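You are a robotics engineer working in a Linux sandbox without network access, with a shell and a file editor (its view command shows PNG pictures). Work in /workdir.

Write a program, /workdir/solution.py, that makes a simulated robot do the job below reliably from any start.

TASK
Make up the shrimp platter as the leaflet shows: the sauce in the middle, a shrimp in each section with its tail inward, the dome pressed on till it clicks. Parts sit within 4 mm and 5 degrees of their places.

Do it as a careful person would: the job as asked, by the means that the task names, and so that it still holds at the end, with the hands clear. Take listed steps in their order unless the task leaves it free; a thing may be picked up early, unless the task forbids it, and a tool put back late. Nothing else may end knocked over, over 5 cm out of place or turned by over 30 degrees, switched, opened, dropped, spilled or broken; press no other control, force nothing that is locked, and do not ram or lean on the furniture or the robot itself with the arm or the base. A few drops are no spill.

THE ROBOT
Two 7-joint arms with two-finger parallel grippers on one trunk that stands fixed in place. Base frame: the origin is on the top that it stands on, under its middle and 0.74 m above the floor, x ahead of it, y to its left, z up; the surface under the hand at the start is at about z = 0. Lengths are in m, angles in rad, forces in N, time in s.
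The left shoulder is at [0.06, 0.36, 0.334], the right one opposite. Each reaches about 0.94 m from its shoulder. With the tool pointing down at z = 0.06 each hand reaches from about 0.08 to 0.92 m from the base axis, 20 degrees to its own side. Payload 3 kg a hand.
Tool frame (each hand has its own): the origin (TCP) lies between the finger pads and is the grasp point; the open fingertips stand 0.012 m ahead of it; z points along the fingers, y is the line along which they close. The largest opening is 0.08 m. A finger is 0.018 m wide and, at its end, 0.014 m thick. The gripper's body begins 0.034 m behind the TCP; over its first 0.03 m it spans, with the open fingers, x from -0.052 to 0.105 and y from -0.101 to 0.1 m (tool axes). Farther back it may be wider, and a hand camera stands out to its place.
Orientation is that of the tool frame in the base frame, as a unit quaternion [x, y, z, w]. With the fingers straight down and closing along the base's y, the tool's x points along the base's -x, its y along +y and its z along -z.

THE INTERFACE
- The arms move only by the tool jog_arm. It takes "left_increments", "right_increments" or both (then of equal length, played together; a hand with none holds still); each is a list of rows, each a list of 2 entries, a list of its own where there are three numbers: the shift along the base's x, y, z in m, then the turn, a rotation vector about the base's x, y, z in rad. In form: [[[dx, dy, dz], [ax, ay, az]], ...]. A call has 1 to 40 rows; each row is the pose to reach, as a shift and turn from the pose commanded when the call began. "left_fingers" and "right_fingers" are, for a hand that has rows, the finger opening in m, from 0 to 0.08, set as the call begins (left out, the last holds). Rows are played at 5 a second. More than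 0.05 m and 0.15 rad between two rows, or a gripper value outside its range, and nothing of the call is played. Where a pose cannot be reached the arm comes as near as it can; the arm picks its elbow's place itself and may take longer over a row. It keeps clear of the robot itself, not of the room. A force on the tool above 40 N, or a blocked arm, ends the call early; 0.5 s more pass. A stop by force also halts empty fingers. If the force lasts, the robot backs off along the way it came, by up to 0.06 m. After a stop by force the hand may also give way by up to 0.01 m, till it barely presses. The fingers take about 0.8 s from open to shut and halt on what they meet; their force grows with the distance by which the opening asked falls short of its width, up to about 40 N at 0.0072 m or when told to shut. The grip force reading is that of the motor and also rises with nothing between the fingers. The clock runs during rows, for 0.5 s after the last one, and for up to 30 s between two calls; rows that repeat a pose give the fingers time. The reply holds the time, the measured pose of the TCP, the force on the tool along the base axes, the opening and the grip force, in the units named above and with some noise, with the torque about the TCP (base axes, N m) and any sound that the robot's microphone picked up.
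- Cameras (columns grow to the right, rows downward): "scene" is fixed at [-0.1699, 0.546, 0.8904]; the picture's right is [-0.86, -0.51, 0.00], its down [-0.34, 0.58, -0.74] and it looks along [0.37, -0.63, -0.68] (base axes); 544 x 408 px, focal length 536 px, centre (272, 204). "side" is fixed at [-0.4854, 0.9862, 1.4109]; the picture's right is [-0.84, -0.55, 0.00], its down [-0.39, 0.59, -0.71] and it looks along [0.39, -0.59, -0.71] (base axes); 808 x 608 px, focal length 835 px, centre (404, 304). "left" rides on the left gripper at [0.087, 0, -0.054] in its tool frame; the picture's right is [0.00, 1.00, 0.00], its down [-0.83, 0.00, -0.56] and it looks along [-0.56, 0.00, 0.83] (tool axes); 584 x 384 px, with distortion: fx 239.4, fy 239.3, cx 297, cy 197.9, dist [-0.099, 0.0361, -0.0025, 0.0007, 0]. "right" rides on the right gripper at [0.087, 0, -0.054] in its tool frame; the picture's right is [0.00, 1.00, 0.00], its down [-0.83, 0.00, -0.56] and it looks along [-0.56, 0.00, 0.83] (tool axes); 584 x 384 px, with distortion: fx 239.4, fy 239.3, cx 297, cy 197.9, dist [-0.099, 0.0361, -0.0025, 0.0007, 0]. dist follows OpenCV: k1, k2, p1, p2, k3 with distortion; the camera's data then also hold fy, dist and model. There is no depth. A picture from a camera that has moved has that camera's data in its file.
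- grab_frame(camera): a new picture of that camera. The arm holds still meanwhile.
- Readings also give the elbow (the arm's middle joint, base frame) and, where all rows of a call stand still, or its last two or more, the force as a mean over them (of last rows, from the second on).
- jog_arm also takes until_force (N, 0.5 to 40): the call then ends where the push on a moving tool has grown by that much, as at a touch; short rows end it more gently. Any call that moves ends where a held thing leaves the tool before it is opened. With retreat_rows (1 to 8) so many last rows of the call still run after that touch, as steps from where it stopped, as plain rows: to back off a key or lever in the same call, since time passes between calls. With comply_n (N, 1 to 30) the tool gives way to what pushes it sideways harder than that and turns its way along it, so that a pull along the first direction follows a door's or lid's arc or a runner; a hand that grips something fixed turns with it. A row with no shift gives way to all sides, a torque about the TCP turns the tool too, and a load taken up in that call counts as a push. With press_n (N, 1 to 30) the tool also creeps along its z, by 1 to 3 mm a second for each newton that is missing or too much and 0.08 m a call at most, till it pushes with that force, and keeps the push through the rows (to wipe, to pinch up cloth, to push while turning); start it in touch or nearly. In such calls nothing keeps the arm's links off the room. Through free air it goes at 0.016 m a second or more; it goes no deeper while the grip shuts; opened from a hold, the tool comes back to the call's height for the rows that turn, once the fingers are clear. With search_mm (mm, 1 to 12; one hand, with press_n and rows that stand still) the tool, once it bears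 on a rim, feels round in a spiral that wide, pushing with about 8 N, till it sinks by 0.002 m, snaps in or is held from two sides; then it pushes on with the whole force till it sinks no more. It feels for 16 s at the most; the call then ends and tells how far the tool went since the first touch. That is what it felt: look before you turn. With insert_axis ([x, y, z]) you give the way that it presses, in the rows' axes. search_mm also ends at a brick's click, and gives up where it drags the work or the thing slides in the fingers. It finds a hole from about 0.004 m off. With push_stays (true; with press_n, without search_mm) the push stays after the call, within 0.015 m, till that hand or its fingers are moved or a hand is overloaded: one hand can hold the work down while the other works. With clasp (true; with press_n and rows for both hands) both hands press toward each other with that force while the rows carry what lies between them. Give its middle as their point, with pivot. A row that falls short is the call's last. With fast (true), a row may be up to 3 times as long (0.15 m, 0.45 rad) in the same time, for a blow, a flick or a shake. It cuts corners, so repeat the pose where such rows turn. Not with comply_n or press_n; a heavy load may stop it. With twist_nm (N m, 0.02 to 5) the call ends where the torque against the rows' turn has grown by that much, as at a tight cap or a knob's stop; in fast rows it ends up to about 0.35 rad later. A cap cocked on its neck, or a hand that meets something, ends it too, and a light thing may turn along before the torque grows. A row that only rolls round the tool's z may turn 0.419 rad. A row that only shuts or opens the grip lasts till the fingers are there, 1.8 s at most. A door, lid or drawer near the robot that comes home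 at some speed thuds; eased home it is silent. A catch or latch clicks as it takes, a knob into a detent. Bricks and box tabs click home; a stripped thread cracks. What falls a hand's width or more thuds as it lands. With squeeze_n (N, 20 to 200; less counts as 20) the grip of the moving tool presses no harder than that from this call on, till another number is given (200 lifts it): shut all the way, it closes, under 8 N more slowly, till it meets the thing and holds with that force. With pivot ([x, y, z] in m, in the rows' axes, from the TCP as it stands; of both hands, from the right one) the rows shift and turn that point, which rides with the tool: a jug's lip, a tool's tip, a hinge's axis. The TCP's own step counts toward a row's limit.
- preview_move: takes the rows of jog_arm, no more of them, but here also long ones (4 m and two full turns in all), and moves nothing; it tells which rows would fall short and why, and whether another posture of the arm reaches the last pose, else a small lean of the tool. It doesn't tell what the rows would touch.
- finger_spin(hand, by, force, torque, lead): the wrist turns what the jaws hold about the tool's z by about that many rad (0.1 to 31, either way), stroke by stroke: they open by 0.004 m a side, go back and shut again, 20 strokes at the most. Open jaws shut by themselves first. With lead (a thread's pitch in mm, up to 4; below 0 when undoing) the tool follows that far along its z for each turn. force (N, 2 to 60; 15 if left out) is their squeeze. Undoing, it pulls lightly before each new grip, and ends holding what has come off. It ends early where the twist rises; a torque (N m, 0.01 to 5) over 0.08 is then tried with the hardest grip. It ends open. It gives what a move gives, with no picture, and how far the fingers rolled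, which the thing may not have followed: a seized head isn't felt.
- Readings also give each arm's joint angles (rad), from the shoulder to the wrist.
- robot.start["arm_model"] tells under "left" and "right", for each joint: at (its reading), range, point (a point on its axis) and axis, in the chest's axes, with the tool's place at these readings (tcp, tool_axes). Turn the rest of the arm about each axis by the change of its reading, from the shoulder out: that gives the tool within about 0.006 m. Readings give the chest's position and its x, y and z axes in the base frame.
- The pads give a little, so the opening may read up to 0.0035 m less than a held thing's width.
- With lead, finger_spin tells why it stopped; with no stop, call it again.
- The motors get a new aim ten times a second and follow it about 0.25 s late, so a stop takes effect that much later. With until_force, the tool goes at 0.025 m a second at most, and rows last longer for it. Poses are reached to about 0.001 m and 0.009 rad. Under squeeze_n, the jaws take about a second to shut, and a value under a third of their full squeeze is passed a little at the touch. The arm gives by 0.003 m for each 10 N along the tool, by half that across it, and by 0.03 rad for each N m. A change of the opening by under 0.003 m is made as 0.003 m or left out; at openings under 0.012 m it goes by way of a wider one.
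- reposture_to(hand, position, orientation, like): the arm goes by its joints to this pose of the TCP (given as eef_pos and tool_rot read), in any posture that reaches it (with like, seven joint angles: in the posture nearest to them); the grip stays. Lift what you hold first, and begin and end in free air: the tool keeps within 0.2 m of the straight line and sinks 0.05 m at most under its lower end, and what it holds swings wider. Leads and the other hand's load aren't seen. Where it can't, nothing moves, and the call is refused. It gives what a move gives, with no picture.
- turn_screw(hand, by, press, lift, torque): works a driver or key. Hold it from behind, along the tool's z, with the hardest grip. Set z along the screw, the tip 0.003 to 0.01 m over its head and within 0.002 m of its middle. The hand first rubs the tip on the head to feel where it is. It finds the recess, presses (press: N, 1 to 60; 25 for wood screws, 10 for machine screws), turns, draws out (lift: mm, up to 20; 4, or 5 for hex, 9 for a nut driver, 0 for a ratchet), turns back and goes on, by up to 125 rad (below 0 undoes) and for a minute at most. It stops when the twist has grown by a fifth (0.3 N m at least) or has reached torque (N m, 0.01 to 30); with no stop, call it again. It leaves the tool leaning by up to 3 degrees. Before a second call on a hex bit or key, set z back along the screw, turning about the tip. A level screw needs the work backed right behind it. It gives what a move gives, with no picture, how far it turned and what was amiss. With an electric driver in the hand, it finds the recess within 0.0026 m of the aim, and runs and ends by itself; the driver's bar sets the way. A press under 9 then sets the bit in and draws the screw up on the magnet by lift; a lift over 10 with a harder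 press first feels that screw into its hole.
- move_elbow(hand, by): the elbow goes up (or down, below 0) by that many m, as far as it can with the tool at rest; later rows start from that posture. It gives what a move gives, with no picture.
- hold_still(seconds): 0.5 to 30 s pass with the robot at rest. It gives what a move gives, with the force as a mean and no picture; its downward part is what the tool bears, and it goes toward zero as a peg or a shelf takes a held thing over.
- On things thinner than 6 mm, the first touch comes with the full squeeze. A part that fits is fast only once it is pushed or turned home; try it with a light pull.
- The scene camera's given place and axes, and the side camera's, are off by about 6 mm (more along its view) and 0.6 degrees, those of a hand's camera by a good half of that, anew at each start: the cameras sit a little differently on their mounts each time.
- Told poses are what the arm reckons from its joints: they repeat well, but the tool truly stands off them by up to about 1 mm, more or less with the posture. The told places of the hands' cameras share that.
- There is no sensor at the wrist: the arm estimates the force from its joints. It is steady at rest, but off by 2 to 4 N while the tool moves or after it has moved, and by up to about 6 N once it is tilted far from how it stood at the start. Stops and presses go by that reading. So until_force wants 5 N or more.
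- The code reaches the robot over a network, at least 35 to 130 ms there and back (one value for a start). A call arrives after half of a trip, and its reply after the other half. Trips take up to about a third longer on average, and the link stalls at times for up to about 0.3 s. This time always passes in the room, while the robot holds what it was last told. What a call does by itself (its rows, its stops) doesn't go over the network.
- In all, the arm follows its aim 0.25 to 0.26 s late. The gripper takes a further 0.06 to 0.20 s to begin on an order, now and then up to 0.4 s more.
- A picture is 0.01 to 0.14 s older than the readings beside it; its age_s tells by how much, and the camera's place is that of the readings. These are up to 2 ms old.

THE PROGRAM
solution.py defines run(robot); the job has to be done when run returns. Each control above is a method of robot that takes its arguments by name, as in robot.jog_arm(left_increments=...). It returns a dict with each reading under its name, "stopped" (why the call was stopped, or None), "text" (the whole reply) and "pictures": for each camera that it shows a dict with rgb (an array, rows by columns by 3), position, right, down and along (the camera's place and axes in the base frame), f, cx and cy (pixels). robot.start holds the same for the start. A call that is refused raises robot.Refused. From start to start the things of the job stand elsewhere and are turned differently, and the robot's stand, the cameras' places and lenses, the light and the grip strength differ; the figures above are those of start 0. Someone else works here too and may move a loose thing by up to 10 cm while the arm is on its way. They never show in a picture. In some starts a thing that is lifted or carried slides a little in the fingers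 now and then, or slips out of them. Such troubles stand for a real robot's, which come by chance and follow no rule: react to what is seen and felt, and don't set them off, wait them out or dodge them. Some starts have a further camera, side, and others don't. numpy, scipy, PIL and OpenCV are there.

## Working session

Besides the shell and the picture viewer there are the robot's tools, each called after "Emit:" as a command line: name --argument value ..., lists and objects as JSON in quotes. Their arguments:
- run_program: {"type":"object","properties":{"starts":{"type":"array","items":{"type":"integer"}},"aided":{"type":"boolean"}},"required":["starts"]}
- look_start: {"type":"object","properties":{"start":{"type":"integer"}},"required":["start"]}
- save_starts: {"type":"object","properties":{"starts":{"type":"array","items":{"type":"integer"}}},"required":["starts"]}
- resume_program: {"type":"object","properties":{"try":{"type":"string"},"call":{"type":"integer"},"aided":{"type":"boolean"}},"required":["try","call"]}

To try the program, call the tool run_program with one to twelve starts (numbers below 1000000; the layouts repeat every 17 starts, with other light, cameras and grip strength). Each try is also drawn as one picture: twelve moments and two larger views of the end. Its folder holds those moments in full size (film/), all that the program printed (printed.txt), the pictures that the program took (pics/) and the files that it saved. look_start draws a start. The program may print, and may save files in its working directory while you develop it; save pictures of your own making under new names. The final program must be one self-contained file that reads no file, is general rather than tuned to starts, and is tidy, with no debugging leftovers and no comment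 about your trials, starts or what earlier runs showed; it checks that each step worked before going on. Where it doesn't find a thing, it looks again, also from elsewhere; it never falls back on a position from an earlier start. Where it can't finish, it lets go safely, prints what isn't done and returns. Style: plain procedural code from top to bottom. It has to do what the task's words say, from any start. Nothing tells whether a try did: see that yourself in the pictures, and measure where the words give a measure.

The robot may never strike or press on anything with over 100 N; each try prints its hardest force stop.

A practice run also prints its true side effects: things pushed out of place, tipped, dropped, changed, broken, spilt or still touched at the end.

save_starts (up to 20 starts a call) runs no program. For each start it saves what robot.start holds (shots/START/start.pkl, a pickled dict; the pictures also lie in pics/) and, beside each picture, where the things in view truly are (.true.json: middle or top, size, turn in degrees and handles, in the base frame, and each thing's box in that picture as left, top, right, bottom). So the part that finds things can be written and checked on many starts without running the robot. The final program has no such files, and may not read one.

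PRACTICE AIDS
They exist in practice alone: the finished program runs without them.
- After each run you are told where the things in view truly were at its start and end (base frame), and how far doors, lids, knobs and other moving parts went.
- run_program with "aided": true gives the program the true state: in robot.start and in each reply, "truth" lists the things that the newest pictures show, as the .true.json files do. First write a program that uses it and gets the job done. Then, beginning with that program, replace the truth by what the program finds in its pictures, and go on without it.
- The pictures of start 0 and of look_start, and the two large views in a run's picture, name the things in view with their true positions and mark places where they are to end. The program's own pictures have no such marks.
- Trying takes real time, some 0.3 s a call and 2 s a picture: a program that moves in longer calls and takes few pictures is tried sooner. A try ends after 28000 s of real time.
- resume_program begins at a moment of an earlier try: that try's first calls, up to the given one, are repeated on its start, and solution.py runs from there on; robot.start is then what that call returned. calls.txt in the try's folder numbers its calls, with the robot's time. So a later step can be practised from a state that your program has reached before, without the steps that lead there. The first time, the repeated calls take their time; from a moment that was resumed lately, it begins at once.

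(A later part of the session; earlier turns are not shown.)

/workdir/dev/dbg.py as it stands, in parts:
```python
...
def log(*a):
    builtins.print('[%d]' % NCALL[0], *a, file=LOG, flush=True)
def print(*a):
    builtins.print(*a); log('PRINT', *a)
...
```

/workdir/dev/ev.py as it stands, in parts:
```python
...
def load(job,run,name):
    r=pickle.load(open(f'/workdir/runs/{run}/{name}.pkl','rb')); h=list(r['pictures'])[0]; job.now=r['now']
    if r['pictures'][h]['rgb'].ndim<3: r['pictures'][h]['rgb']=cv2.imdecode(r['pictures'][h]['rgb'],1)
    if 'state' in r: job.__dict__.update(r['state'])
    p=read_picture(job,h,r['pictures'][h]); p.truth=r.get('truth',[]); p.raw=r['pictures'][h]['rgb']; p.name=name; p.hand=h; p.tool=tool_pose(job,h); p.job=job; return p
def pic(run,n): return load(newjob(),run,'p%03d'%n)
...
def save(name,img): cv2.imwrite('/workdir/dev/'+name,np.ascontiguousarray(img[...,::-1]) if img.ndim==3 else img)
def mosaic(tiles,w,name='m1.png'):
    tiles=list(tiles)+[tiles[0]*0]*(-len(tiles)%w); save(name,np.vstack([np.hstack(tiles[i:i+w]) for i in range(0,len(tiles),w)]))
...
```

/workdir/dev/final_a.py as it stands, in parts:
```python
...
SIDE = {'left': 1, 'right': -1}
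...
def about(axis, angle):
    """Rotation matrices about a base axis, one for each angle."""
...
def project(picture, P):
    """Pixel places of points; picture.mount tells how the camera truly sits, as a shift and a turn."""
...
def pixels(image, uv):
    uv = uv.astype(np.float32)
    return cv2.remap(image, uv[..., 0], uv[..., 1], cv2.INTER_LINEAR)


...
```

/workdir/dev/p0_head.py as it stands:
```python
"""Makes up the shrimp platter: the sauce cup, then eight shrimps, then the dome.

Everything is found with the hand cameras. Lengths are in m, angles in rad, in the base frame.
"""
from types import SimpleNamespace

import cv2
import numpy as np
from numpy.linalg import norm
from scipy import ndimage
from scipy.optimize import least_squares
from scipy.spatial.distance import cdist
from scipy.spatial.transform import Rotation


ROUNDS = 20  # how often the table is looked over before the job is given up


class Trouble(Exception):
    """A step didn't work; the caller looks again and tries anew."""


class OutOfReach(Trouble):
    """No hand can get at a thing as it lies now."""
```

View /workdir/dev/m1.png

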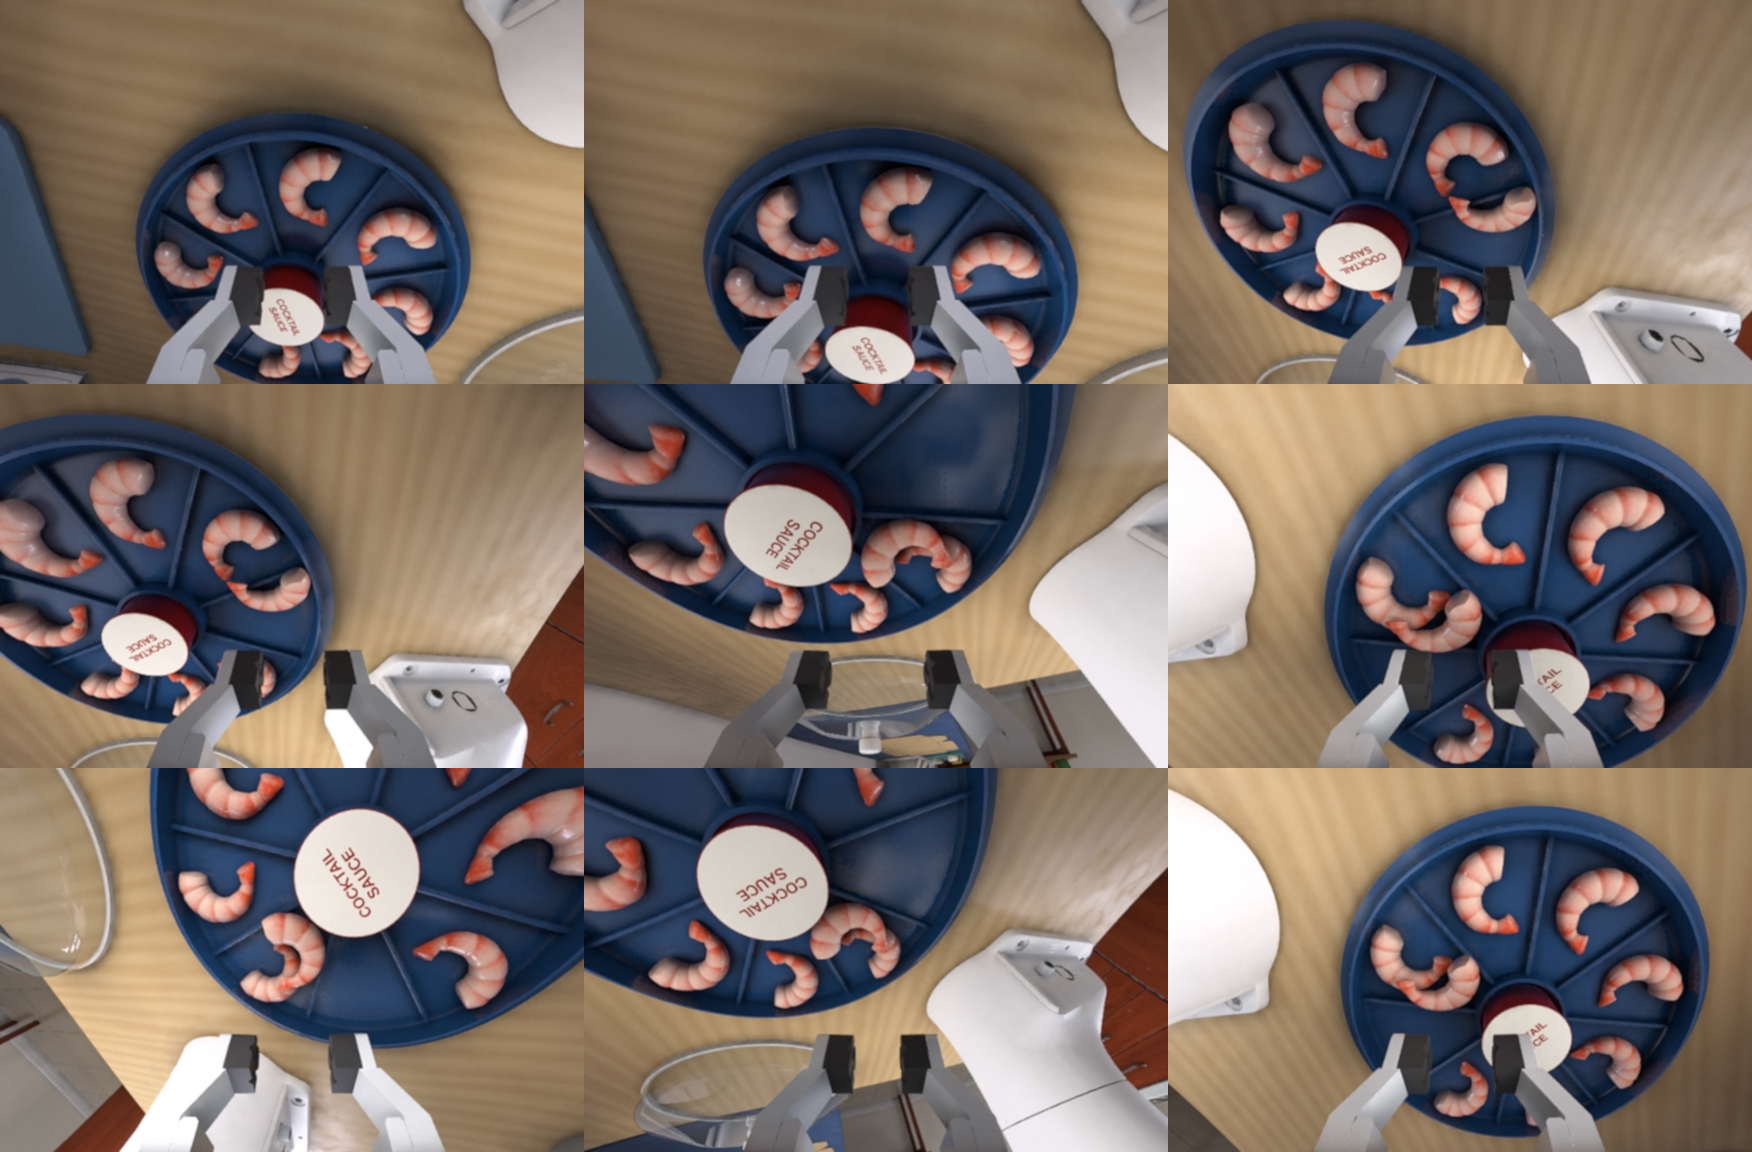

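```bash
cd /workdir/dev; cat > st1.py <<'E'
import re,glob,os,sys,numpy as np
np.set_printoptions(precision=1,suppress=True,linewidth=200)
def f(s): return np.array([float(x) for x in s.split()])
def placements(run):
    L=open(run+'/log.txt').read().split('\n'); ch=None; lifted=False
    for l in L:
        m=re.search(r'choose shrimp \(([-\d.]+) ([-\d.]+) ([-\d.]+) y([-\d.]+) l([\d.]+)\) (\w+) (\w+) \[(.*?)\] op (\d+) dir (-?\d+) pitch (-?\d+)',l)
        if m: ch=m; lifted=False; continue
        if 'PRINT' in l: lifted=False
        m=re.search(r'locate shrimp pic \[(\d+)\] \((\S+) (\S+) (\S+) y(\S+) l(\S+)\) moved (\S+) share (\S+) err \[(.*?)\] yaw (\S+) tilt (\d+)(?: REL \[(.*?)\] (\S+))?',l)
        if m and not lifted: pre=m
        if 'lifted gap' in l and ch: lifted=True; gap=float(l.split()[3]); continue
        if m and lifted and m.group(12) and ch.group(7)=='place':
            lifted=False; a=np.radians(float(pre.group(5))); e=f(pre.group(9))
            ea=[e[0]*np.cos(a)+e[1]*np.sin(a),-e[0]*np.sin(a)+e[1]*np.cos(a)]
            yield dict(hand=ch.group(6),op=int(ch.group(9)),dir=int(ch.group(10)),pitch=int(ch.group(11)),gap=gap,rel=f(m.group(12)),ryaw=float(m.group(13)),err=f(m.group(9)),eyaw=float(m.group(10)),yaw=float(m.group(5)),pre=np.array(ea),preyaw=float(pre.group(10)))
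if __name__=='__main__':
  for run in sorted(glob.glob('/workdir/runs/039*')+glob.glob('/workdir/runs/04[016]*')):
    print(os.path.basename(run),' '.join('%s%s%s%+d:%+.0f'%(p['hand'][0],'R'*(p['op']==27),'+' if p['dir']>0 else '-',p['pitch'],p['ryaw']) for p in placements(run)))
E
python st1.py
```

```text
039_start214 l-+0:-1 l-+0:+0 l++0:+0 r--8:+1 r-+0:+0 l-+0:+2 l++0:+1 l-+0:+2
039_start217 l-+0:-3 l-+0:-1 l++0:+0 rR++0:-2 r++0:-1 l++0:-1 r-+0:-1 r++0:-1 r++0:-1
040_start204 l-+0:-0 l-+0:-1 r-+0:+1 l-+0:-0 l++8:+0 r++0:-1 l-+0:-1 l++0:-1
040_start206 l++0:-2 l-+0:+0 l+-8:-1 l-+0:+3 r++0:-2 lR++0:-3 rR-+0:+0 r-+0:+0 l++8:-0
040_start207 l++0:-2 r-+0:+2 rR++0:-1 r-+0:+1 r-+0:+1 r++8:-1 r--8:-1 r++8:-2
040_start208 l-+0:-3 lR-+0:-2 l++0:+0 l-+0:-2 l-+0:-1 l-+0:+2 r++0:-3 rR++0:-0 l-+8:-1 rR++0:-1 l++0:+1
040_start209 l-+0:+2 l++0:+0 l-+0:+0 l++0:+1 l++0:-1 r++0:-2 r-+0:+1 r++0:-2 rR++0:-0 rR-+0:+1
040_start210 r++0:-0 l++0:-0 l-+0:+1 l++0:-1 l-+0:-0 r++0:-2 r++8:-2 r++8:-1
041_start313 l++0:-2 l++0:+2 l-+0:+1 r-+0:+1 l-+0:+3 r++0:-4 rR++0:-3 rR-+0:+1 lR++0:-0 r++0:+1
041_start314 l++0:+1 l++0:+2 r++0:-2 r++0:-7 rR++0:-4 rR-+0:-0 r++8:-2 rR++0:-4 rR++0:-2 l++0:-0 rR++0:-2 r+-8:-0
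041_start317 lR-+0:+1 l++0:-2 r++0:-4 rR++0:-2 l++0:-4 lR++0:-1 l++0:+0 r-+0:-0 r-+0:+1 r++0:-1
041_start318 l++0:-1 l-+0:+0 lR++0:-1 r++0:-2 r-+0:+2 rR-+0:-0 r-+0:+0 r++0:-3 r--8:+2
041_start320 l-+0:-0 l-+0:-0 r++0:-2 l++0:-3 lR++0:-0 r++0:-2 l++8:-1 r++0:-0
041_start321 r++0:-1 r++0:+0 r++0:-1 r++0:-1 r-+0:+1 r-+0:+0 l--8:-2 r+-8:-0
046_start411 l++0:-4 rR-+0:-1 r++0:-2 r--8:+4 rR-+0:+1 r++0:-2 r-+0:+4 rR-+0:+1 r++8:-6 rR++0:-1 r--8:+2 r++8:-7 rR++0:-2 rR--12:+4 rR--12:+4 rR--12:+5 rR++0:-1 rR-+0:+3 rR++0:-0 rR--12:+4 rR++0:+1
```

```bash
cd /workdir/dev; cat > st2.py <<'E'
from st1 import *
A=[]
for run in sorted(glob.glob('/workdir/runs/039*')+glob.glob('/workdir/runs/04[016]*')):
    for p in placements(run): p['run']=run[-12:]; A.append(p)
for op in (30,27):
    B=[p for p in A if p['op']==op]
    y=np.array([p['ryaw'] for p in B]); 
    X=np.array([[1,np.sign(p['dir']),p['pre'][0],p['pre'][1],p['preyaw'],p['eyaw'],p['gap']-19.6,p['pitch']*np.sign(p['dir'])/8] for p in B])
    c,*_=np.linalg.lstsq(X,y,rcond=None); print(op,len(B),'sd',y.std().round(2),'coef const flip prex prey preyaw eyaw gap pitch',np.round(c,2).tolist(),'res',(y-X@c).std().round(2))
    R=np.array([p['rel'] for p in B]); print(' rel mean',R.mean(0),'sd',R.std(0), 'eyaw',np.mean([p['eyaw'] for p in B]).round(2),np.std([p['eyaw'] for p in B]).round(2))
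    E=np.array([p['err'][:2]@np.array([[np.cos(a),-np.sin(a)],[np.sin(a),np.cos(a)]]) for p in B for a in [np.radians(p['yaw'])]]); print(' meas err',E.mean(0),E.std(0), np.percentile(np.linalg.norm(E,axis=1),[50,90,100]))
for p in A:
    if abs(p['ryaw'])>3.1 or np.linalg.norm(p['rel'])>2.5: print(p['run'],p['hand'],p['op'],p['dir'],p['pitch'],'gap',p['gap'],'rel',p['rel'],p['ryaw'],'err',p['err'][:2],p['eyaw'],'pre',p['pre'],p['preyaw'])
E
python st2.py
```

```text
30 113 sd 1.93 coef const flip prex prey preyaw eyaw gap pitch [-0.88, -0.39, 1.26, 0.0, -0.33, 0.15, 3.66, 0.92] res 0.98
 rel mean [-0.1  0.2] sd [1.  0.8] eyaw -0.19 0.6
 meas err [-0.4 -0.3] [0.9 0.7] [0.9 1.9 5.4]
27 36 sd 2.14 coef const flip prex prey preyaw eyaw gap pitch [-0.33, -0.35, 1.39, -0.19, -0.26, 0.0, -0.17, 1.31] res 0.89
 rel mean [0.3 0.7] sd [0.9 1.1] eyaw 0.05 0.52
 meas err [-0.2 -0.3] [1.  0.7] [1.1 1.8 2.6]
040_start208 left 30 -85 0 gap 19.8 rel [0.  0.2] -3.3 err [-0.9  0. ] -0.0 pre [-1.1 -0.4] 0.5
040_start208 right 30 95 0 gap 19.0 rel [-0.7 -0.6] -3.3 err [1.2 0.4] -1.1 pre [-1.2  0.1] -0.4
040_start208 left 30 -85 8 gap 20.1 rel [-4.2 -2.9] -0.7 err [3.8 1.9] -0.4 pre [-0.6 -0. ] 0.6
040_start209 right 27 95 0 gap 19.7 rel [0.8 2.6] -0.2 err [ 0.2 -0.1] -0.4 pre [-0.3 -0.7] -0.5
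040_start210 left 30 -85 0 gap 19.9 rel [-5.5 -0.7] -0.2 err [3.  4.5] -0.2 pre [-0.   0.2] 0.4
041_start313 right 30 95 0 gap 19.8 rel [0.3 0.3] -3.8 err [0.2 0. ] -0.8 pre [-1.2 -1.3] -0.1
041_start314 right 30 95 0 gap 19.6 rel [-1.  -1.3] -7.2 err [ 0.  -2.5] -0.2 pre [-2.8 -0.9] 0.2
041_start314 right 27 95 0 gap 19.6 rel [-0.9 -1.4] -3.9 err [-0.8 -2.5] 0.1 pre [-2.1 -1.9] -0.3
041_start314 right 30 95 8 gap 19.6 rel [-2.8 -0.4] -1.7 err [ 0.9 -2.7] -0.7 pre [-0.7 -1.3] -0.6
041_start314 right 27 95 0 gap 19.6 rel [-1.  -1.6] -4.5 err [ 1.1 -2. ] -0.5 pre [-2.7 -1.3] -0.5
041_start317 right 30 95 0 gap 19.5 rel [0.2 1.4] -3.9 err [0.5 0.5] -0.1 pre [-0.6  0.2] 0.1
041_start317 left 30 95 0 gap 19.5 rel [-0.6  1. ] -4.4 err [-0.1  0.5] -0.6 pre [-1.  0.] -1.3
046_start411 left 30 95 0 gap 19.6 rel [-0.7  0. ] -3.7 err [-0.5 -0.5] -1.2 pre [-0.9 -1.2] -0.4
046_start411 right 30 -85 -8 gap 19.8 rel [0.7 1.4] 4.5 err [-0.   0.9] 0.0 pre [ 1.5 -0.6] 1.1
046_start411 right 30 -85 0 gap 19.9 rel [-0.  -0.3] 3.9 err [-0.6 -0.1] 1.4 pre [1.3 0.3] 1.0
046_start411 right 30 95 8 gap 19.2 rel [1.  0.3] -6.2 err [1.1 0.4] -0.7 pre [-2.8 -1.1] -0.6
046_start411 right 30 95 8 gap 19.1 rel [0.2 0.3] -7.4 err [-0.  -0.9] -0.9 pre [-2.8 -0.6] 0.1
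046_start411 right 27 -85 -12 gap 19.9 rel [1.5 1.4] 3.9 err [-1.4  0.5] 0.2 pre [ 1.9 -0.4] -0.0
046_start411 right 27 -85 -12 gap 19.9 rel [1.4 1.3] 3.6 err [-1.2  0.6] -0.2 pre [ 1.5 -0.5] 0.3
046_start411 right 27 -85 -12 gap 19.6 rel [1.3 1.1] 4.6 err [-1.1  0.8] -0.2 pre [ 1.3 -0.6] -0.3
046_start411 right 27 -85 0 gap 19.8 rel [1.6 3.4] 3.1 err [-0.9  1.4] 0.4 pre [2.  0.4] 0.7
046_start411 right 27 -85 -12 gap 19.6 rel [1.5 1.9] 4.1 err [-1.3 -0. ] 0.3 pre [ 1.1 -0.8] -0.1
```

```bash
cd /workdir/dev; cat > t1.py <<'E'
from ev import *
T=[]
for run,n in (('046_start411',7),('046_start411',10),('041_start314',6),('041_start321',9)):
    p=pic(run,n); k=5
    im=cv2.resize(p.raw,None,fx=k,fy=k,interpolation=cv2.INTER_CUBIC)
    im=(255*(im/255.)**0.6).astype(np.uint8)
    t,R=p.tool; half=p.job.now[p.hand+'_finger_gap']/2; print(p.hand,half,(p.position-t)@R*1000,(R.T@p.axes).round(3).tolist(),p.focal,p.centre)
    for s in (-1,1):
        for x in (-0.009,0.009):
            for y in (0,0.014):
                for z in (0.012,-0.008):
                    u=project(p,t+R@np.array([x,s*(half+y),z])); cv2.circle(im,tuple(((u+.5)*k).astype(int).tolist()),2,(0,255,0),-1)
    T.append(np.hstack([im[250*k:345*k,140*k:230*k],im[250*k:345*k,365*k:455*k]]))
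mosaic(T,2)
E
python t1.py
```

```text
right 0.04 [ 86.3   0.6 -53.7] [[-0.002, -0.828, -0.561], [1.0, -0.003, 0.001], [-0.003, -0.561, 0.828]] [239.4 239.3] [296.5 197.4]
left 0.04 [ 87.4  -0.5 -54. ] [[-0.001, -0.828, -0.561], [1.0, -0.0, -0.001], [0.001, -0.561, 0.828]] [239.4 239.3] [296.5 197.4]
right 0.04 [ 86.2  -0.5 -53.7] [[-0.001, -0.827, -0.562], [1.0, -0.001, -0.001], [0.0, -0.562, 0.827]] [239.4 239.3] [296.5 197.4]
left 0.03995 [ 86.5   0.4 -54.6] [[0.002, -0.827, -0.562], [1.0, 0.001, 0.001], [-0.0, -0.562, 0.827]] [239.4 239.3] [296.5 197.4]
```

View /workdir/dev/m1.png

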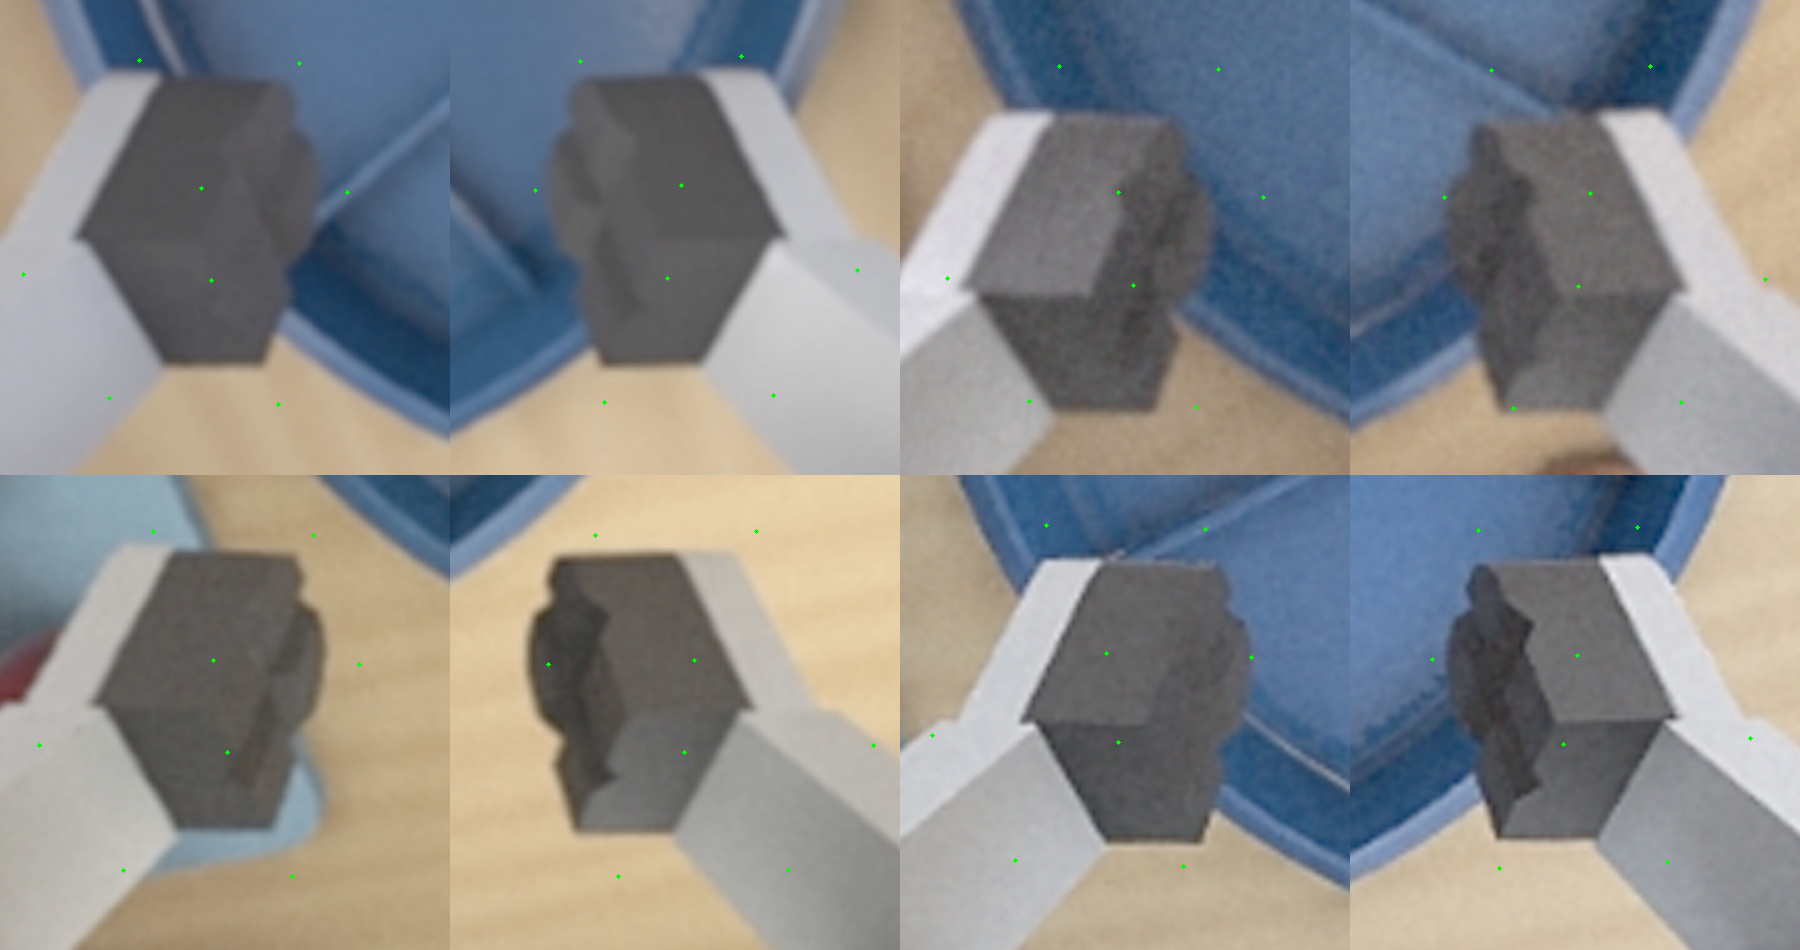

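```bash
cd /workdir/dev; cat > t2.py <<'E'
from ev import *
import re
RUNS=sorted(os.path.basename(r) for r in glob.glob('/workdir/runs/03[5-9]*')+glob.glob('/workdir/runs/04[016]*') if os.path.exists(r+'/p014.pkl'))
def corner(p,side,guess):
    # chevron: two straight edges; returns corner and directions
    g=cv2.GaussianBlur(p.raw.astype(np.float32).mean(2),(0,0),0.7); c=np.array(guess,float)
    half=p.job.now[p.hand+'_finger_gap']/2; t,R=p.tool
    P0=np.array([0.009,side*(half+0.0095),-0.007]); u0=project(p,t+R@P0)
    D=[project(p,t+R@(P0+d))-u0 for d in ([0,0,0.017],[-0.017,0,0])]
    for reach in (12,5,3):
        L=[];Z=[]
        for d in D:
            n=np.array([d[1],-d[0]])/norm(d); n*=np.sign(n[0])*side
            s=np.linspace(0.2,0.75,12); a=np.arange(-reach,reach+.01,.1)
            pts=c+s[:,None,None]*d+a[None,:,None]*n
            v=pixels(g,pts); sl=v[:,10:]-v[:,:-10]; k=sl.argmax(1); off=a[5:-5][k]
            co=np.polyfit(s,off,1) if reach<6 else [0,np.median(off)]
            L.append((n,co[1],np.median(sl.max(1)),np.std(off-np.polyval(co,s)))); Z.append(d+n*co[0])
        c=c+np.linalg.solve([l[0] for l in L],[l[1] for l in L]); D=Z
    return c,D,max(l[3] for l in L)
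if __name__=='__main__':
  data=[]
  for run in RUNS:
    last=pic(run,13); M=last.job.mount
    for n in list(range(6))+list(range(12,40,3)):
        try: p=pic(run,n)
        except Exception: continue
        if p.job.__dict__.get('held'): continue
        p.mount=M[p.hand]; t,R=p.tool; half=p.job.now[p.hand+'_finger_gap']/2
        for side in (-1,1):
            c,D,res=corner(p,side,project(p,t+R@np.array([0.009,side*(half+0.0095),-0.007])))
            if res<0.25: data.append(dict(run=run,n=n,hand=p.hand,side=side,half=half,c=c,D=D,cam=SimpleNamespace(position=(p.position-t)@R,axes=R.T@p.axes,mount=M[p.hand].copy(),dist=p.dist,centre=p.centre,focal=p.focal)))
  pickle.dump(data,open('corners.pkl','wb')); print(len(data),len(RUNS))
  for d in [d for d in data if d['run']==RUNS[-1]][:24]: print(d['n'],d['hand'],d['side'],d['half'],d['c'],d['cam'].position*1000,d['D'])
E
timeout 550 python t2.py
```

```text
528 25
0 left -1 0.04 [152.4 305.5] [ 87.5  -0.1 -53.9] [array([ 20.1, -39.3]), array([15.7, 23.6])]
0 left 1 0.04 [431.4 304.7] [ 87.5  -0.1 -53.9] [array([-19.9, -38.8]), array([-14.3,  23.9])]
1 left -1 0.04 [152.4 305.6] [ 87.5   0.2 -54.2] [array([ 20.1, -39.1]), array([15.6, 23.7])]
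1 left 1 0.04 [431.3 305. ] [ 87.5   0.2 -54.2] [array([-19.6, -38.8]), array([-14.5,  23.7])]
2 left -1 0.04 [152.4 305.8] [ 87.4  -0.  -53.7] [array([ 20. , -39.4]), array([15.9, 23.5])]
2 left 1 0.04 [431.4 305.1] [ 87.4  -0.  -53.7] [array([-19.9, -39. ]), array([-14.7,  23.7])]
3 right -1 0.04 [155.  295.2] [ 86.9   0.2 -53.3] [array([ 20.3, -37.4]), array([15.3, 24.4])]
3 right 1 0.04 [431.4 294.6] [ 86.9   0.2 -53.3] [array([-19.9, -37.5]), array([-14.2,  24.6])]
4 right -1 0.04 [155.2 295.5] [ 87.1   0.2 -53.3] [array([ 19.7, -37.6]), array([15.2, 24.3])]
4 right 1 0.04 [431.4 294.6] [ 87.1   0.2 -53.3] [array([-19.9, -37.5]), array([-14.3,  24.4])]
5 right -1 0.04 [155.3 295.4] [ 86.4   0.5 -53.7] [array([ 19.6, -37.5]), array([15.2, 24.7])]
5 right 1 0.04 [431.1 295. ] [ 86.4   0.5 -53.7] [array([-18.8, -37.8]), array([-14.3,  24.6])]
12 right -1 0.038 [160.3 295.4] [ 86.8  -0.2 -53.8] [array([ 19. , -37.2]), array([14.9, 24.2])]
12 right 1 0.038 [426.  294.1] [ 86.8  -0.2 -53.8] [array([-19.5, -37.1]), array([-13.8,  24.5])]
15 right -1 0.038 [160.4 295.6] [ 86.9  -0.4 -53.7] [array([ 18.4, -37.5]), array([14.5, 24.3])]
15 right 1 0.038 [425.9 294.4] [ 86.9  -0.4 -53.7] [array([-18.7, -37.5]), array([-13.6,  24.7])]
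30 right -1 0.0098 [238.5 293.8] [ 86.8  -0.2 -53.6] [array([  8.3, -38.7]), array([ 6.7, 24. ])]
39 right -1 0.0132 [228.7 294.6] [ 86.6  -0.9 -53.8] [array([  9.8, -38.4]), array([ 8.1, 23.9])]
```

```bash
cd /workdir/dev; cat > t3.py <<'E'
from ev import *
data=pickle.load(open('corners.pkl','rb'))
pos=np.mean([d['cam'].position for d in data],0); ax=Rotation.from_matrix(np.array([d['cam'].axes for d in data])).mean().as_matrix()
print('nominal',np.round(pos*1000,2).tolist(),np.round(ax,4).tolist(),'sd',np.std([d['cam'].position for d in data],0)*1000)
for d in data: d['cam'].position=pos; d['cam'].axes=ax
def res(x): return np.array([project(d['cam'],np.array([x[0],d['side']*(d['half']+x[1]),x[2]]))-d['c'] for d in data])
x=least_squares(lambda x:res(x).ravel(),[0.009,0.0095,-0.007],x_scale=0.001,loss='soft_l1').x; print(np.round(x*1000,2).tolist())
r=res(x)
from st1 import placements
rows=[]
for run in sorted({d['run'] for d in data}):
    try: PL=list(placements('/workdir/runs/'+run))
    except Exception: PL=[]
    for h in SIDE:
        k=[i for i,d in enumerate(data) if d['run']==run and d['hand']==h and d['n']<6]
        if not k: continue
        a=np.array([r[i] for i in k if data[i]['side']<0]).mean(0); b=np.array([r[i] for i in k if data[i]['side']>0]).mean(0)
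        y=[p['ryaw']*np.sign(p['dir']) for p in PL if p['hand']==h]; pre=[p['pre'][0]*np.sign(p['dir']) for p in PL if p['hand']==h]
        print(run,h[0],'u %.1f v %.1f spread %.1f'%((a+b)[0]/2,(a+b)[1]/2,(b-a)[0]),'| yaw*flip %.1f pre %.1f n %d'%(np.mean(y),np.mean(pre),len(y)) if y else '')
        if len(y)>1 and run>'039': rows.append([(a+b)[1]/2,(b-a)[0],1,np.mean(y),len(y)])
rows=np.array(rows); w=np.sqrt(rows[:,4]); c=np.linalg.lstsq(rows[:,:3]*w[:,None],rows[:,3]*w,rcond=None)[0]; print(np.round(c,2).tolist(),rows[:,3].std(),(rows[:,3]-rows[:,:3]@c).std())
E
python t3.py 2>&1 | grep -v Warn
```

```text
nominal [86.73, 0.02, -53.94] [[-0.0001, -0.827, -0.5623], [1.0, 0.0, -0.0002], [0.0002, -0.5623, 0.827]] sd [0.5 0.5 0.5]
[10.33, 8.65, -5.41]
035_start10 l u -0.3 v 1.6 spread 0.8 
035_start10 r u 2.0 v -1.7 spread -0.5 
036_start13 l u 0.0 v -0.2 spread 0.9 
036_start13 r u 1.1 v -2.5 spread -0.9 
036_start14 l u 0.8 v 1.9 spread 0.9 
036_start14 r u 2.3 v 1.7 spread -1.7 
036_start15 l u 1.7 v 2.4 spread 1.5 
036_start15 r u -1.4 v -4.4 spread -2.9 
036_start16 l u -2.6 v -2.3 spread 2.3 
036_start16 r u 1.5 v -1.2 spread -0.1 
037_start213 l u -1.3 v 0.3 spread 2.1 
037_start213 r u 1.2 v -2.5 spread -1.9 
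037_start214 l u -0.4 v -1.0 spread 2.3 
037_start214 r u 0.9 v -0.0 spread -1.5 
037_start217 l u 0.4 v -0.9 spread 0.8 
037_start217 r u 0.6 v -2.4 spread -1.6 
037_start222 l u -1.0 v 2.2 spread 2.4 
037_start222 r u -0.4 v -9.0 spread 0.5 
038_start16 l u -2.4 v -2.1 spread 2.6 
038_start16 r u 1.8 v -1.7 spread 0.5 
039_start214 l u 0.0 v -0.7 spread 2.1 | yaw*flip -0.5 pre 0.5 n 6
039_start214 r u 1.3 v -0.8 spread -1.4 | yaw*flip -0.6 pre -0.1 n 2
039_start217 l u 0.3 v -0.5 spread 0.8 | yaw*flip 0.7 pre 1.0 n 4
039_start217 r u 0.8 v -2.6 spread -1.2 | yaw*flip -0.7 pre -0.4 n 5
040_start204 l u 1.0 v 0.1 spread 2.8 | yaw*flip 0.4 pre -0.0 n 6
040_start204 r u 1.0 v 0.2 spread -1.3 | yaw*flip -1.1 pre -1.1 n 2
040_start206 l u 0.8 v -1.2 spread 0.0 | yaw*flip -1.5 pre -0.3 n 6
040_start206 r u -0.3 v -1.3 spread -1.7 | yaw*flip -0.6 pre -0.2 n 3
040_start207 l u 0.8 v 0.7 spread 1.5 | yaw*flip -1.9 pre -1.0 n 1
040_start207 r u -0.1 v -3.3 spread -2.4 | yaw*flip -1.0 pre -0.5 n 7
040_start208 l u -1.7 v 0.6 spread 1.6 | yaw*flip 0.9 pre 0.4 n 8
040_start208 r u 1.2 v 0.6 spread -1.4 | yaw*flip -1.6 pre -1.0 n 3
040_start209 l u -0.9 v 0.2 spread -0.5 | yaw*flip -0.4 pre -0.9 n 5
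040_start209 r u -0.1 v -0.2 spread 0.1 | yaw*flip -1.5 pre -0.6 n 5
040_start210 l u 0.1 v 0.3 spread 0.4 | yaw*flip -0.5 pre 0.0 n 4
040_start210 r u 2.0 v -1.0 spread -2.8 | yaw*flip -1.2 pre -0.4 n 4
041_start313 l u 0.6 v 0.7 spread 2.0 | yaw*flip -0.6 pre -0.1 n 5
041_start313 r u 1.2 v -0.9 spread -1.8 | yaw*flip -1.7 pre -0.7 n 5
041_start314 l u 1.0 v -0.1 spread 1.5 | yaw*flip 0.9 pre -0.2 n 3
041_start314 r u 2.1 v 0.6 spread -3.2 | yaw*flip -2.7 pre -1.7 n 9
041_start317 l u -0.3 v -0.8 spread -0.6 | yaw*flip -1.7 pre -0.7 n 5
041_start317 r u -1.3 v -0.8 spread -0.2 | yaw*flip -1.5 pre -0.4 n 5
041_start318 l u 0.3 v 1.2 spread 1.8 | yaw*flip -0.6 pre -0.3 n 3
041_start318 r u 1.3 v 0.1 spread -1.7 | yaw*flip -1.4 pre -0.9 n 6
041_start320 l u -0.5 v 1.5 spread 2.1 | yaw*flip -0.8 pre -0.1 n 5
041_start320 r u 0.8 v -1.0 spread -2.3 | yaw*flip -1.3 pre -0.8 n 3
041_start321 l u -0.3 v 0.9 spread 1.1 | yaw*flip 2.2 pre 2.2 n 1
041_start321 r u 0.0 v -0.3 spread -0.1 | yaw*flip -0.5 pre -0.4 n 7
046_start411 l u -1.1 v -0.3 spread 1.1 | yaw*flip -3.7 pre -0.9 n 1
046_start411 r u 0.8 v 1.1 spread -1.2 | yaw*flip -2.5 pre -1.2 n 20
[-0.35, 0.49, -0.94] 0.8813104158141933 0.632873115404035
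```

```bash
cd /workdir/dev; cat > t1.py <<'E'
from ev import *
np.set_printoptions(precision=5,suppress=True,linewidth=200)
for n in range(12,34):
    r=pickle.load(open(f'/workdir/runs/046_start411/p%03d.pkl'%n,'rb')); h=list(r['pictures'])[0]; s=r['pictures'][h]
    p=pic('046_start411',n); t,R=p.tool
    if n==12: print({k:v for k,v in s.items() if k!='rgb'}, [k for k in r])
    print(n,h,s['position'],t,np.round((p.position-t)@R*1000,1),np.round(Rotation.from_matrix(R.T@p.axes@about('y',0).T).as_rotvec()*1000,1), r.get(h+'_eef_pos'))
E
python t1.py
```

```text
{'position': array([0.2421, 0.0293, 0.1311]), 'right': array([ 0.9393, -0.343 ,  0.0049]), 'down': array([-0.2267, -0.6096,  0.7596]), 'along': array([-0.2575, -0.7147, -0.6503]), 'f': 239.4, 'cx': 297.0, 'cy': 197.9, 'fy': 239.3, 'dist': array([-0.099 ,  0.0361, -0.0025,  0.0007,  0.    ]), 'model': 'radial', 'age_s': 0.045} ['stopped', 'text', 'taken', 'truth', 'pictures', 'now', 'state', 'held']
12 right [0.2421 0.0293 0.1311] [ 0.209  -0.0628  0.1019] [ 86.8  -0.2 -53.8] [-465.6 -470.5 1519.1] None
13 right [0.2408 0.0237 0.1092] [ 0.2078 -0.068   0.08  ] [ 86.7  -0.5 -53.3] [-467.9 -468.2 1520.3] None
14 right [0.3016 0.2947 0.0971] [0.2686 0.2026 0.0679] [ 86.9  -0.4 -53.5] [-466.7 -470.9 1519.9] None
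15 right [0.3071 0.3085 0.1226] [0.2741 0.2164 0.0932] [ 86.9  -0.4 -53.7] [-466.6 -470.9 1520.1] None
16 left [ 0.2211 -0.1795  0.1484] [ 0.2999 -0.2169  0.094 ] [ 87.2  -0.1 -54.5] [-464.4 -467.4 1520.1] None
17 left [ 0.2213 -0.1791  0.123 ] [ 0.2995 -0.2176  0.0685] [ 87.4  -0.3 -54.1] [-467.  -468.  1520.6] None
18 left [0.266  0.2043 0.1218] [0.3315 0.1465 0.0677] [ 87.2  -0.2 -54.4] [-464.4 -468.7 1521. ] None
19 left [0.2653 0.2041 0.1402] [0.3303 0.1463 0.0855] [ 87.1  -0.2 -54.6] [-464.3 -468.5 1521.5] None
20 right [0.3835 0.0762 0.1458] [0.3265 0.1409 0.0925] [ 86.2   0.2 -53.3] [-470.2 -469.9 1521.4] None
21 right [0.3881 0.0805 0.1199] [0.3292 0.1436 0.0668] [ 86.   -0.1 -53.7] [-468.9 -467.8 1522.7] None
22 right [0.4382 0.2072 0.1207] [0.3517 0.2062 0.0673] [ 86.4  -0.7 -53.5] [-469.3 -468.7 1521.3] None
23 right [0.439  0.2019 0.1368] [0.3522 0.2013 0.0842] [ 86.2  -0.4 -53.6] [-467.2 -468.6 1521.8] None
24 right [ 0.4247 -0.269   0.146 ] [ 0.3926 -0.1891  0.0927] [ 86.1  -0.  -53.3] [-470.6 -466.8 1520.6] None
25 right [ 0.4261 -0.2711  0.1224] [ 0.3948 -0.1907  0.0692] [ 86.2   0.3 -53.3] [-467.3 -467.9 1521.2] None
26 right [0.2664 0.2043 0.1211] [0.3316 0.1466 0.0677] [ 87.1  -0.  -53.4] [-467.4 -467.5 1521.9] None
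27 right [0.2672 0.2041 0.1401] [0.3317 0.1464 0.0858] [ 87.   -0.2 -53.6] [-465.1 -467.5 1521.4] None
28 right [0.1788 0.0233 0.1496] [ 0.2519 -0.006   0.0849] [ 86.9   0.3 -53.3] [-466.2 -468.  1521.4] None
29 right [0.1751 0.0254 0.1245] [ 0.248  -0.0045  0.0598] [ 86.9   0.2 -53.3] [-466.4 -467.6 1522.2] None
30 right [0.3721 0.3228 0.133 ] [0.3208 0.2634 0.0678] [ 86.8  -0.2 -53.6] [-469.  -469.2 1520.8] None
31 right [0.3671 0.3166 0.1509] [0.315  0.2574 0.0862] [ 86.8  -0.1 -53.5] [-467.9 -470.  1520.4] None
32 right [0.3839 0.3266 0.1453] [0.3278 0.2601 0.092 ] [ 86.9  -0.4 -53.5] [-467.4 -469.7 1519.6] None
33 right [0.3826 0.3282 0.1208] [0.3266 0.262  0.0676] [ 86.6  -0.3 -53.4] [-467.5 -469.7 1519.5] None
```

```bash
cd /workdir/dev; sed -i 's/yield dict(hand=/yield dict(n=int(pre.group(1)),n2=int(m.group(1)),hand=/' st1.py; cat > t4.py <<'E'
from ev import *
from st1 import placements
data=pickle.load(open('corners.pkl','rb'))
pos=np.mean([d['cam'].position for d in data],0); ax=Rotation.from_matrix(np.array([d['cam'].axes for d in data])).mean().as_matrix()
for d in data: d['cam'].position=pos; d['cam'].axes=ax
x=np.array([10.33, 8.65, -5.41])/1000
rows=[]
for run in sorted({d['run'] for d in data if d['run']>'039'}):
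    for q in placements('/workdir/runs/'+run):
        p=pic(run,q['n']); t,R=p.tool; off=((p.position-t)@R-pos)*1000
        r={}
        for s in (-1,1):
            D=[d for d in data if d['run']==run and d['hand']==p.hand and d['n']<6 and d['side']==s]
            for d in D: d['cam'].mount=p.mount
            r[s]=np.mean([project(d['cam'],np.array([x[0],s*(d['half']+x[1]),x[2]]))-d['c'] for d in D],0)
        f=np.sign(q['dir'])
        rows.append([1,f,f*off[0],f*off[2],f*(r[1]+r[-1])[1]/2,f*(r[1]-r[-1])[0],f*q['pitch']/8,q['op']==27,q['ryaw']-q['eyaw'],q['pre'][0],q['gap']-19.6])
A=np.array(rows,float); A=A[np.isfinite(A).all(1)]; np.save('rows.npy',A)
X=A[:,:8]
for nm,y in (('yaw',A[:,8]),('pre',A[:,9])):
    c=np.linalg.lstsq(X,y,rcond=None)[0]; s=(y-X@c).std(); se=s*np.sqrt(np.diag(np.linalg.inv(X.T@X)))
    print(nm,len(y),'sd %.2f -> %.2f'%(y.std(),s),' '.join('%s %.2f(%.2f)'%v for v in zip('const flip offx offz v spread pitch regrip'.split(),c,se)))
E
python t4.py 2>&1 | grep -v Warn
```

```text
yaw 149 sd 1.84 -> 1.25 const -0.16(0.12) flip -0.74(0.11) offx -1.99(0.22) offz -0.19(0.34) v -0.40(0.10) spread 0.48(0.10) pitch 0.23(0.25) regrip -0.16(0.24)
pre 149 sd 0.93 -> 0.48 const -0.12(0.05) flip -0.53(0.04) offx -0.88(0.08) offz -0.08(0.13) v -0.30(0.04) spread 0.31(0.04) pitch -0.10(0.10) regrip 0.04(0.09)
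```

```bash
cd /workdir/dev; python - <<'E'
s=open('t4.py').read()
s=s.replace("rows.append([1,f,f*off[0],f*off[2],","rot=Rotation.from_matrix(R.T@p.axes@ax.T).as_rotvec()*1000\n        rows.append([1,f,f*off[0],f*rot[1],").replace("f*q['pitch']/8,q['op']==27","f*q['pitch']/8,rot[2]").replace('offz','roty').replace('regrip','rotz')
open('t5.py','w').write(s+"print(A[:,3].std(),A[:,7].std(),np.corrcoef(A[:,2],A[:,3])[0,1])\n")
E
python t5.py 2>&1 | grep -v Warn; python - <<'E'
import pickle,numpy as np
np.set_printoptions(precision=5,suppress=True)
r=pickle.load(open('/workdir/runs/046_start411/p020.pkl','rb')); print({k:v for k,v in r['now'].items() if k.startswith('right')}); print(r['text'][:600], r['taken'])
E
```

```text
yaw 149 sd 1.84 -> 1.15 const -0.22(0.10) flip -0.81(0.10) offx -2.17(0.20) roty -0.41(0.08) v -0.43(0.09) spread 0.47(0.06) pitch 0.09(0.23) rotz -0.03(0.09)
pre 149 sd 0.93 -> 0.44 const -0.13(0.04) flip -0.54(0.04) offx -0.93(0.08) roty -0.13(0.03) v -0.32(0.03) spread 0.32(0.02) pitch -0.16(0.09) rotz 0.04(0.04)
1.295467366084066 1.0798529367816858 -0.15037046855795977
{'right_eef_pos': [0.3265, 0.1409, 0.0925], 'right_tool_rot': [0.922, -0.384, 0.019, -0.042], 'right_force': [0.7, 1.9, -0.3], 'right_mean force': [0.6, 1.91, -0.18], 'right_torque': [-0.12, 0.09, 0.06], 'right_finger_gap': 0.0362, 'right_gripper_force': 0.0, 'right_joint angles': [1.11, 0.424, -0.024, 2.218, -0.047, 0.412, -1.223], 'right_elbow': [0.1531, -0.1771, 0.588]}
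taken 
```

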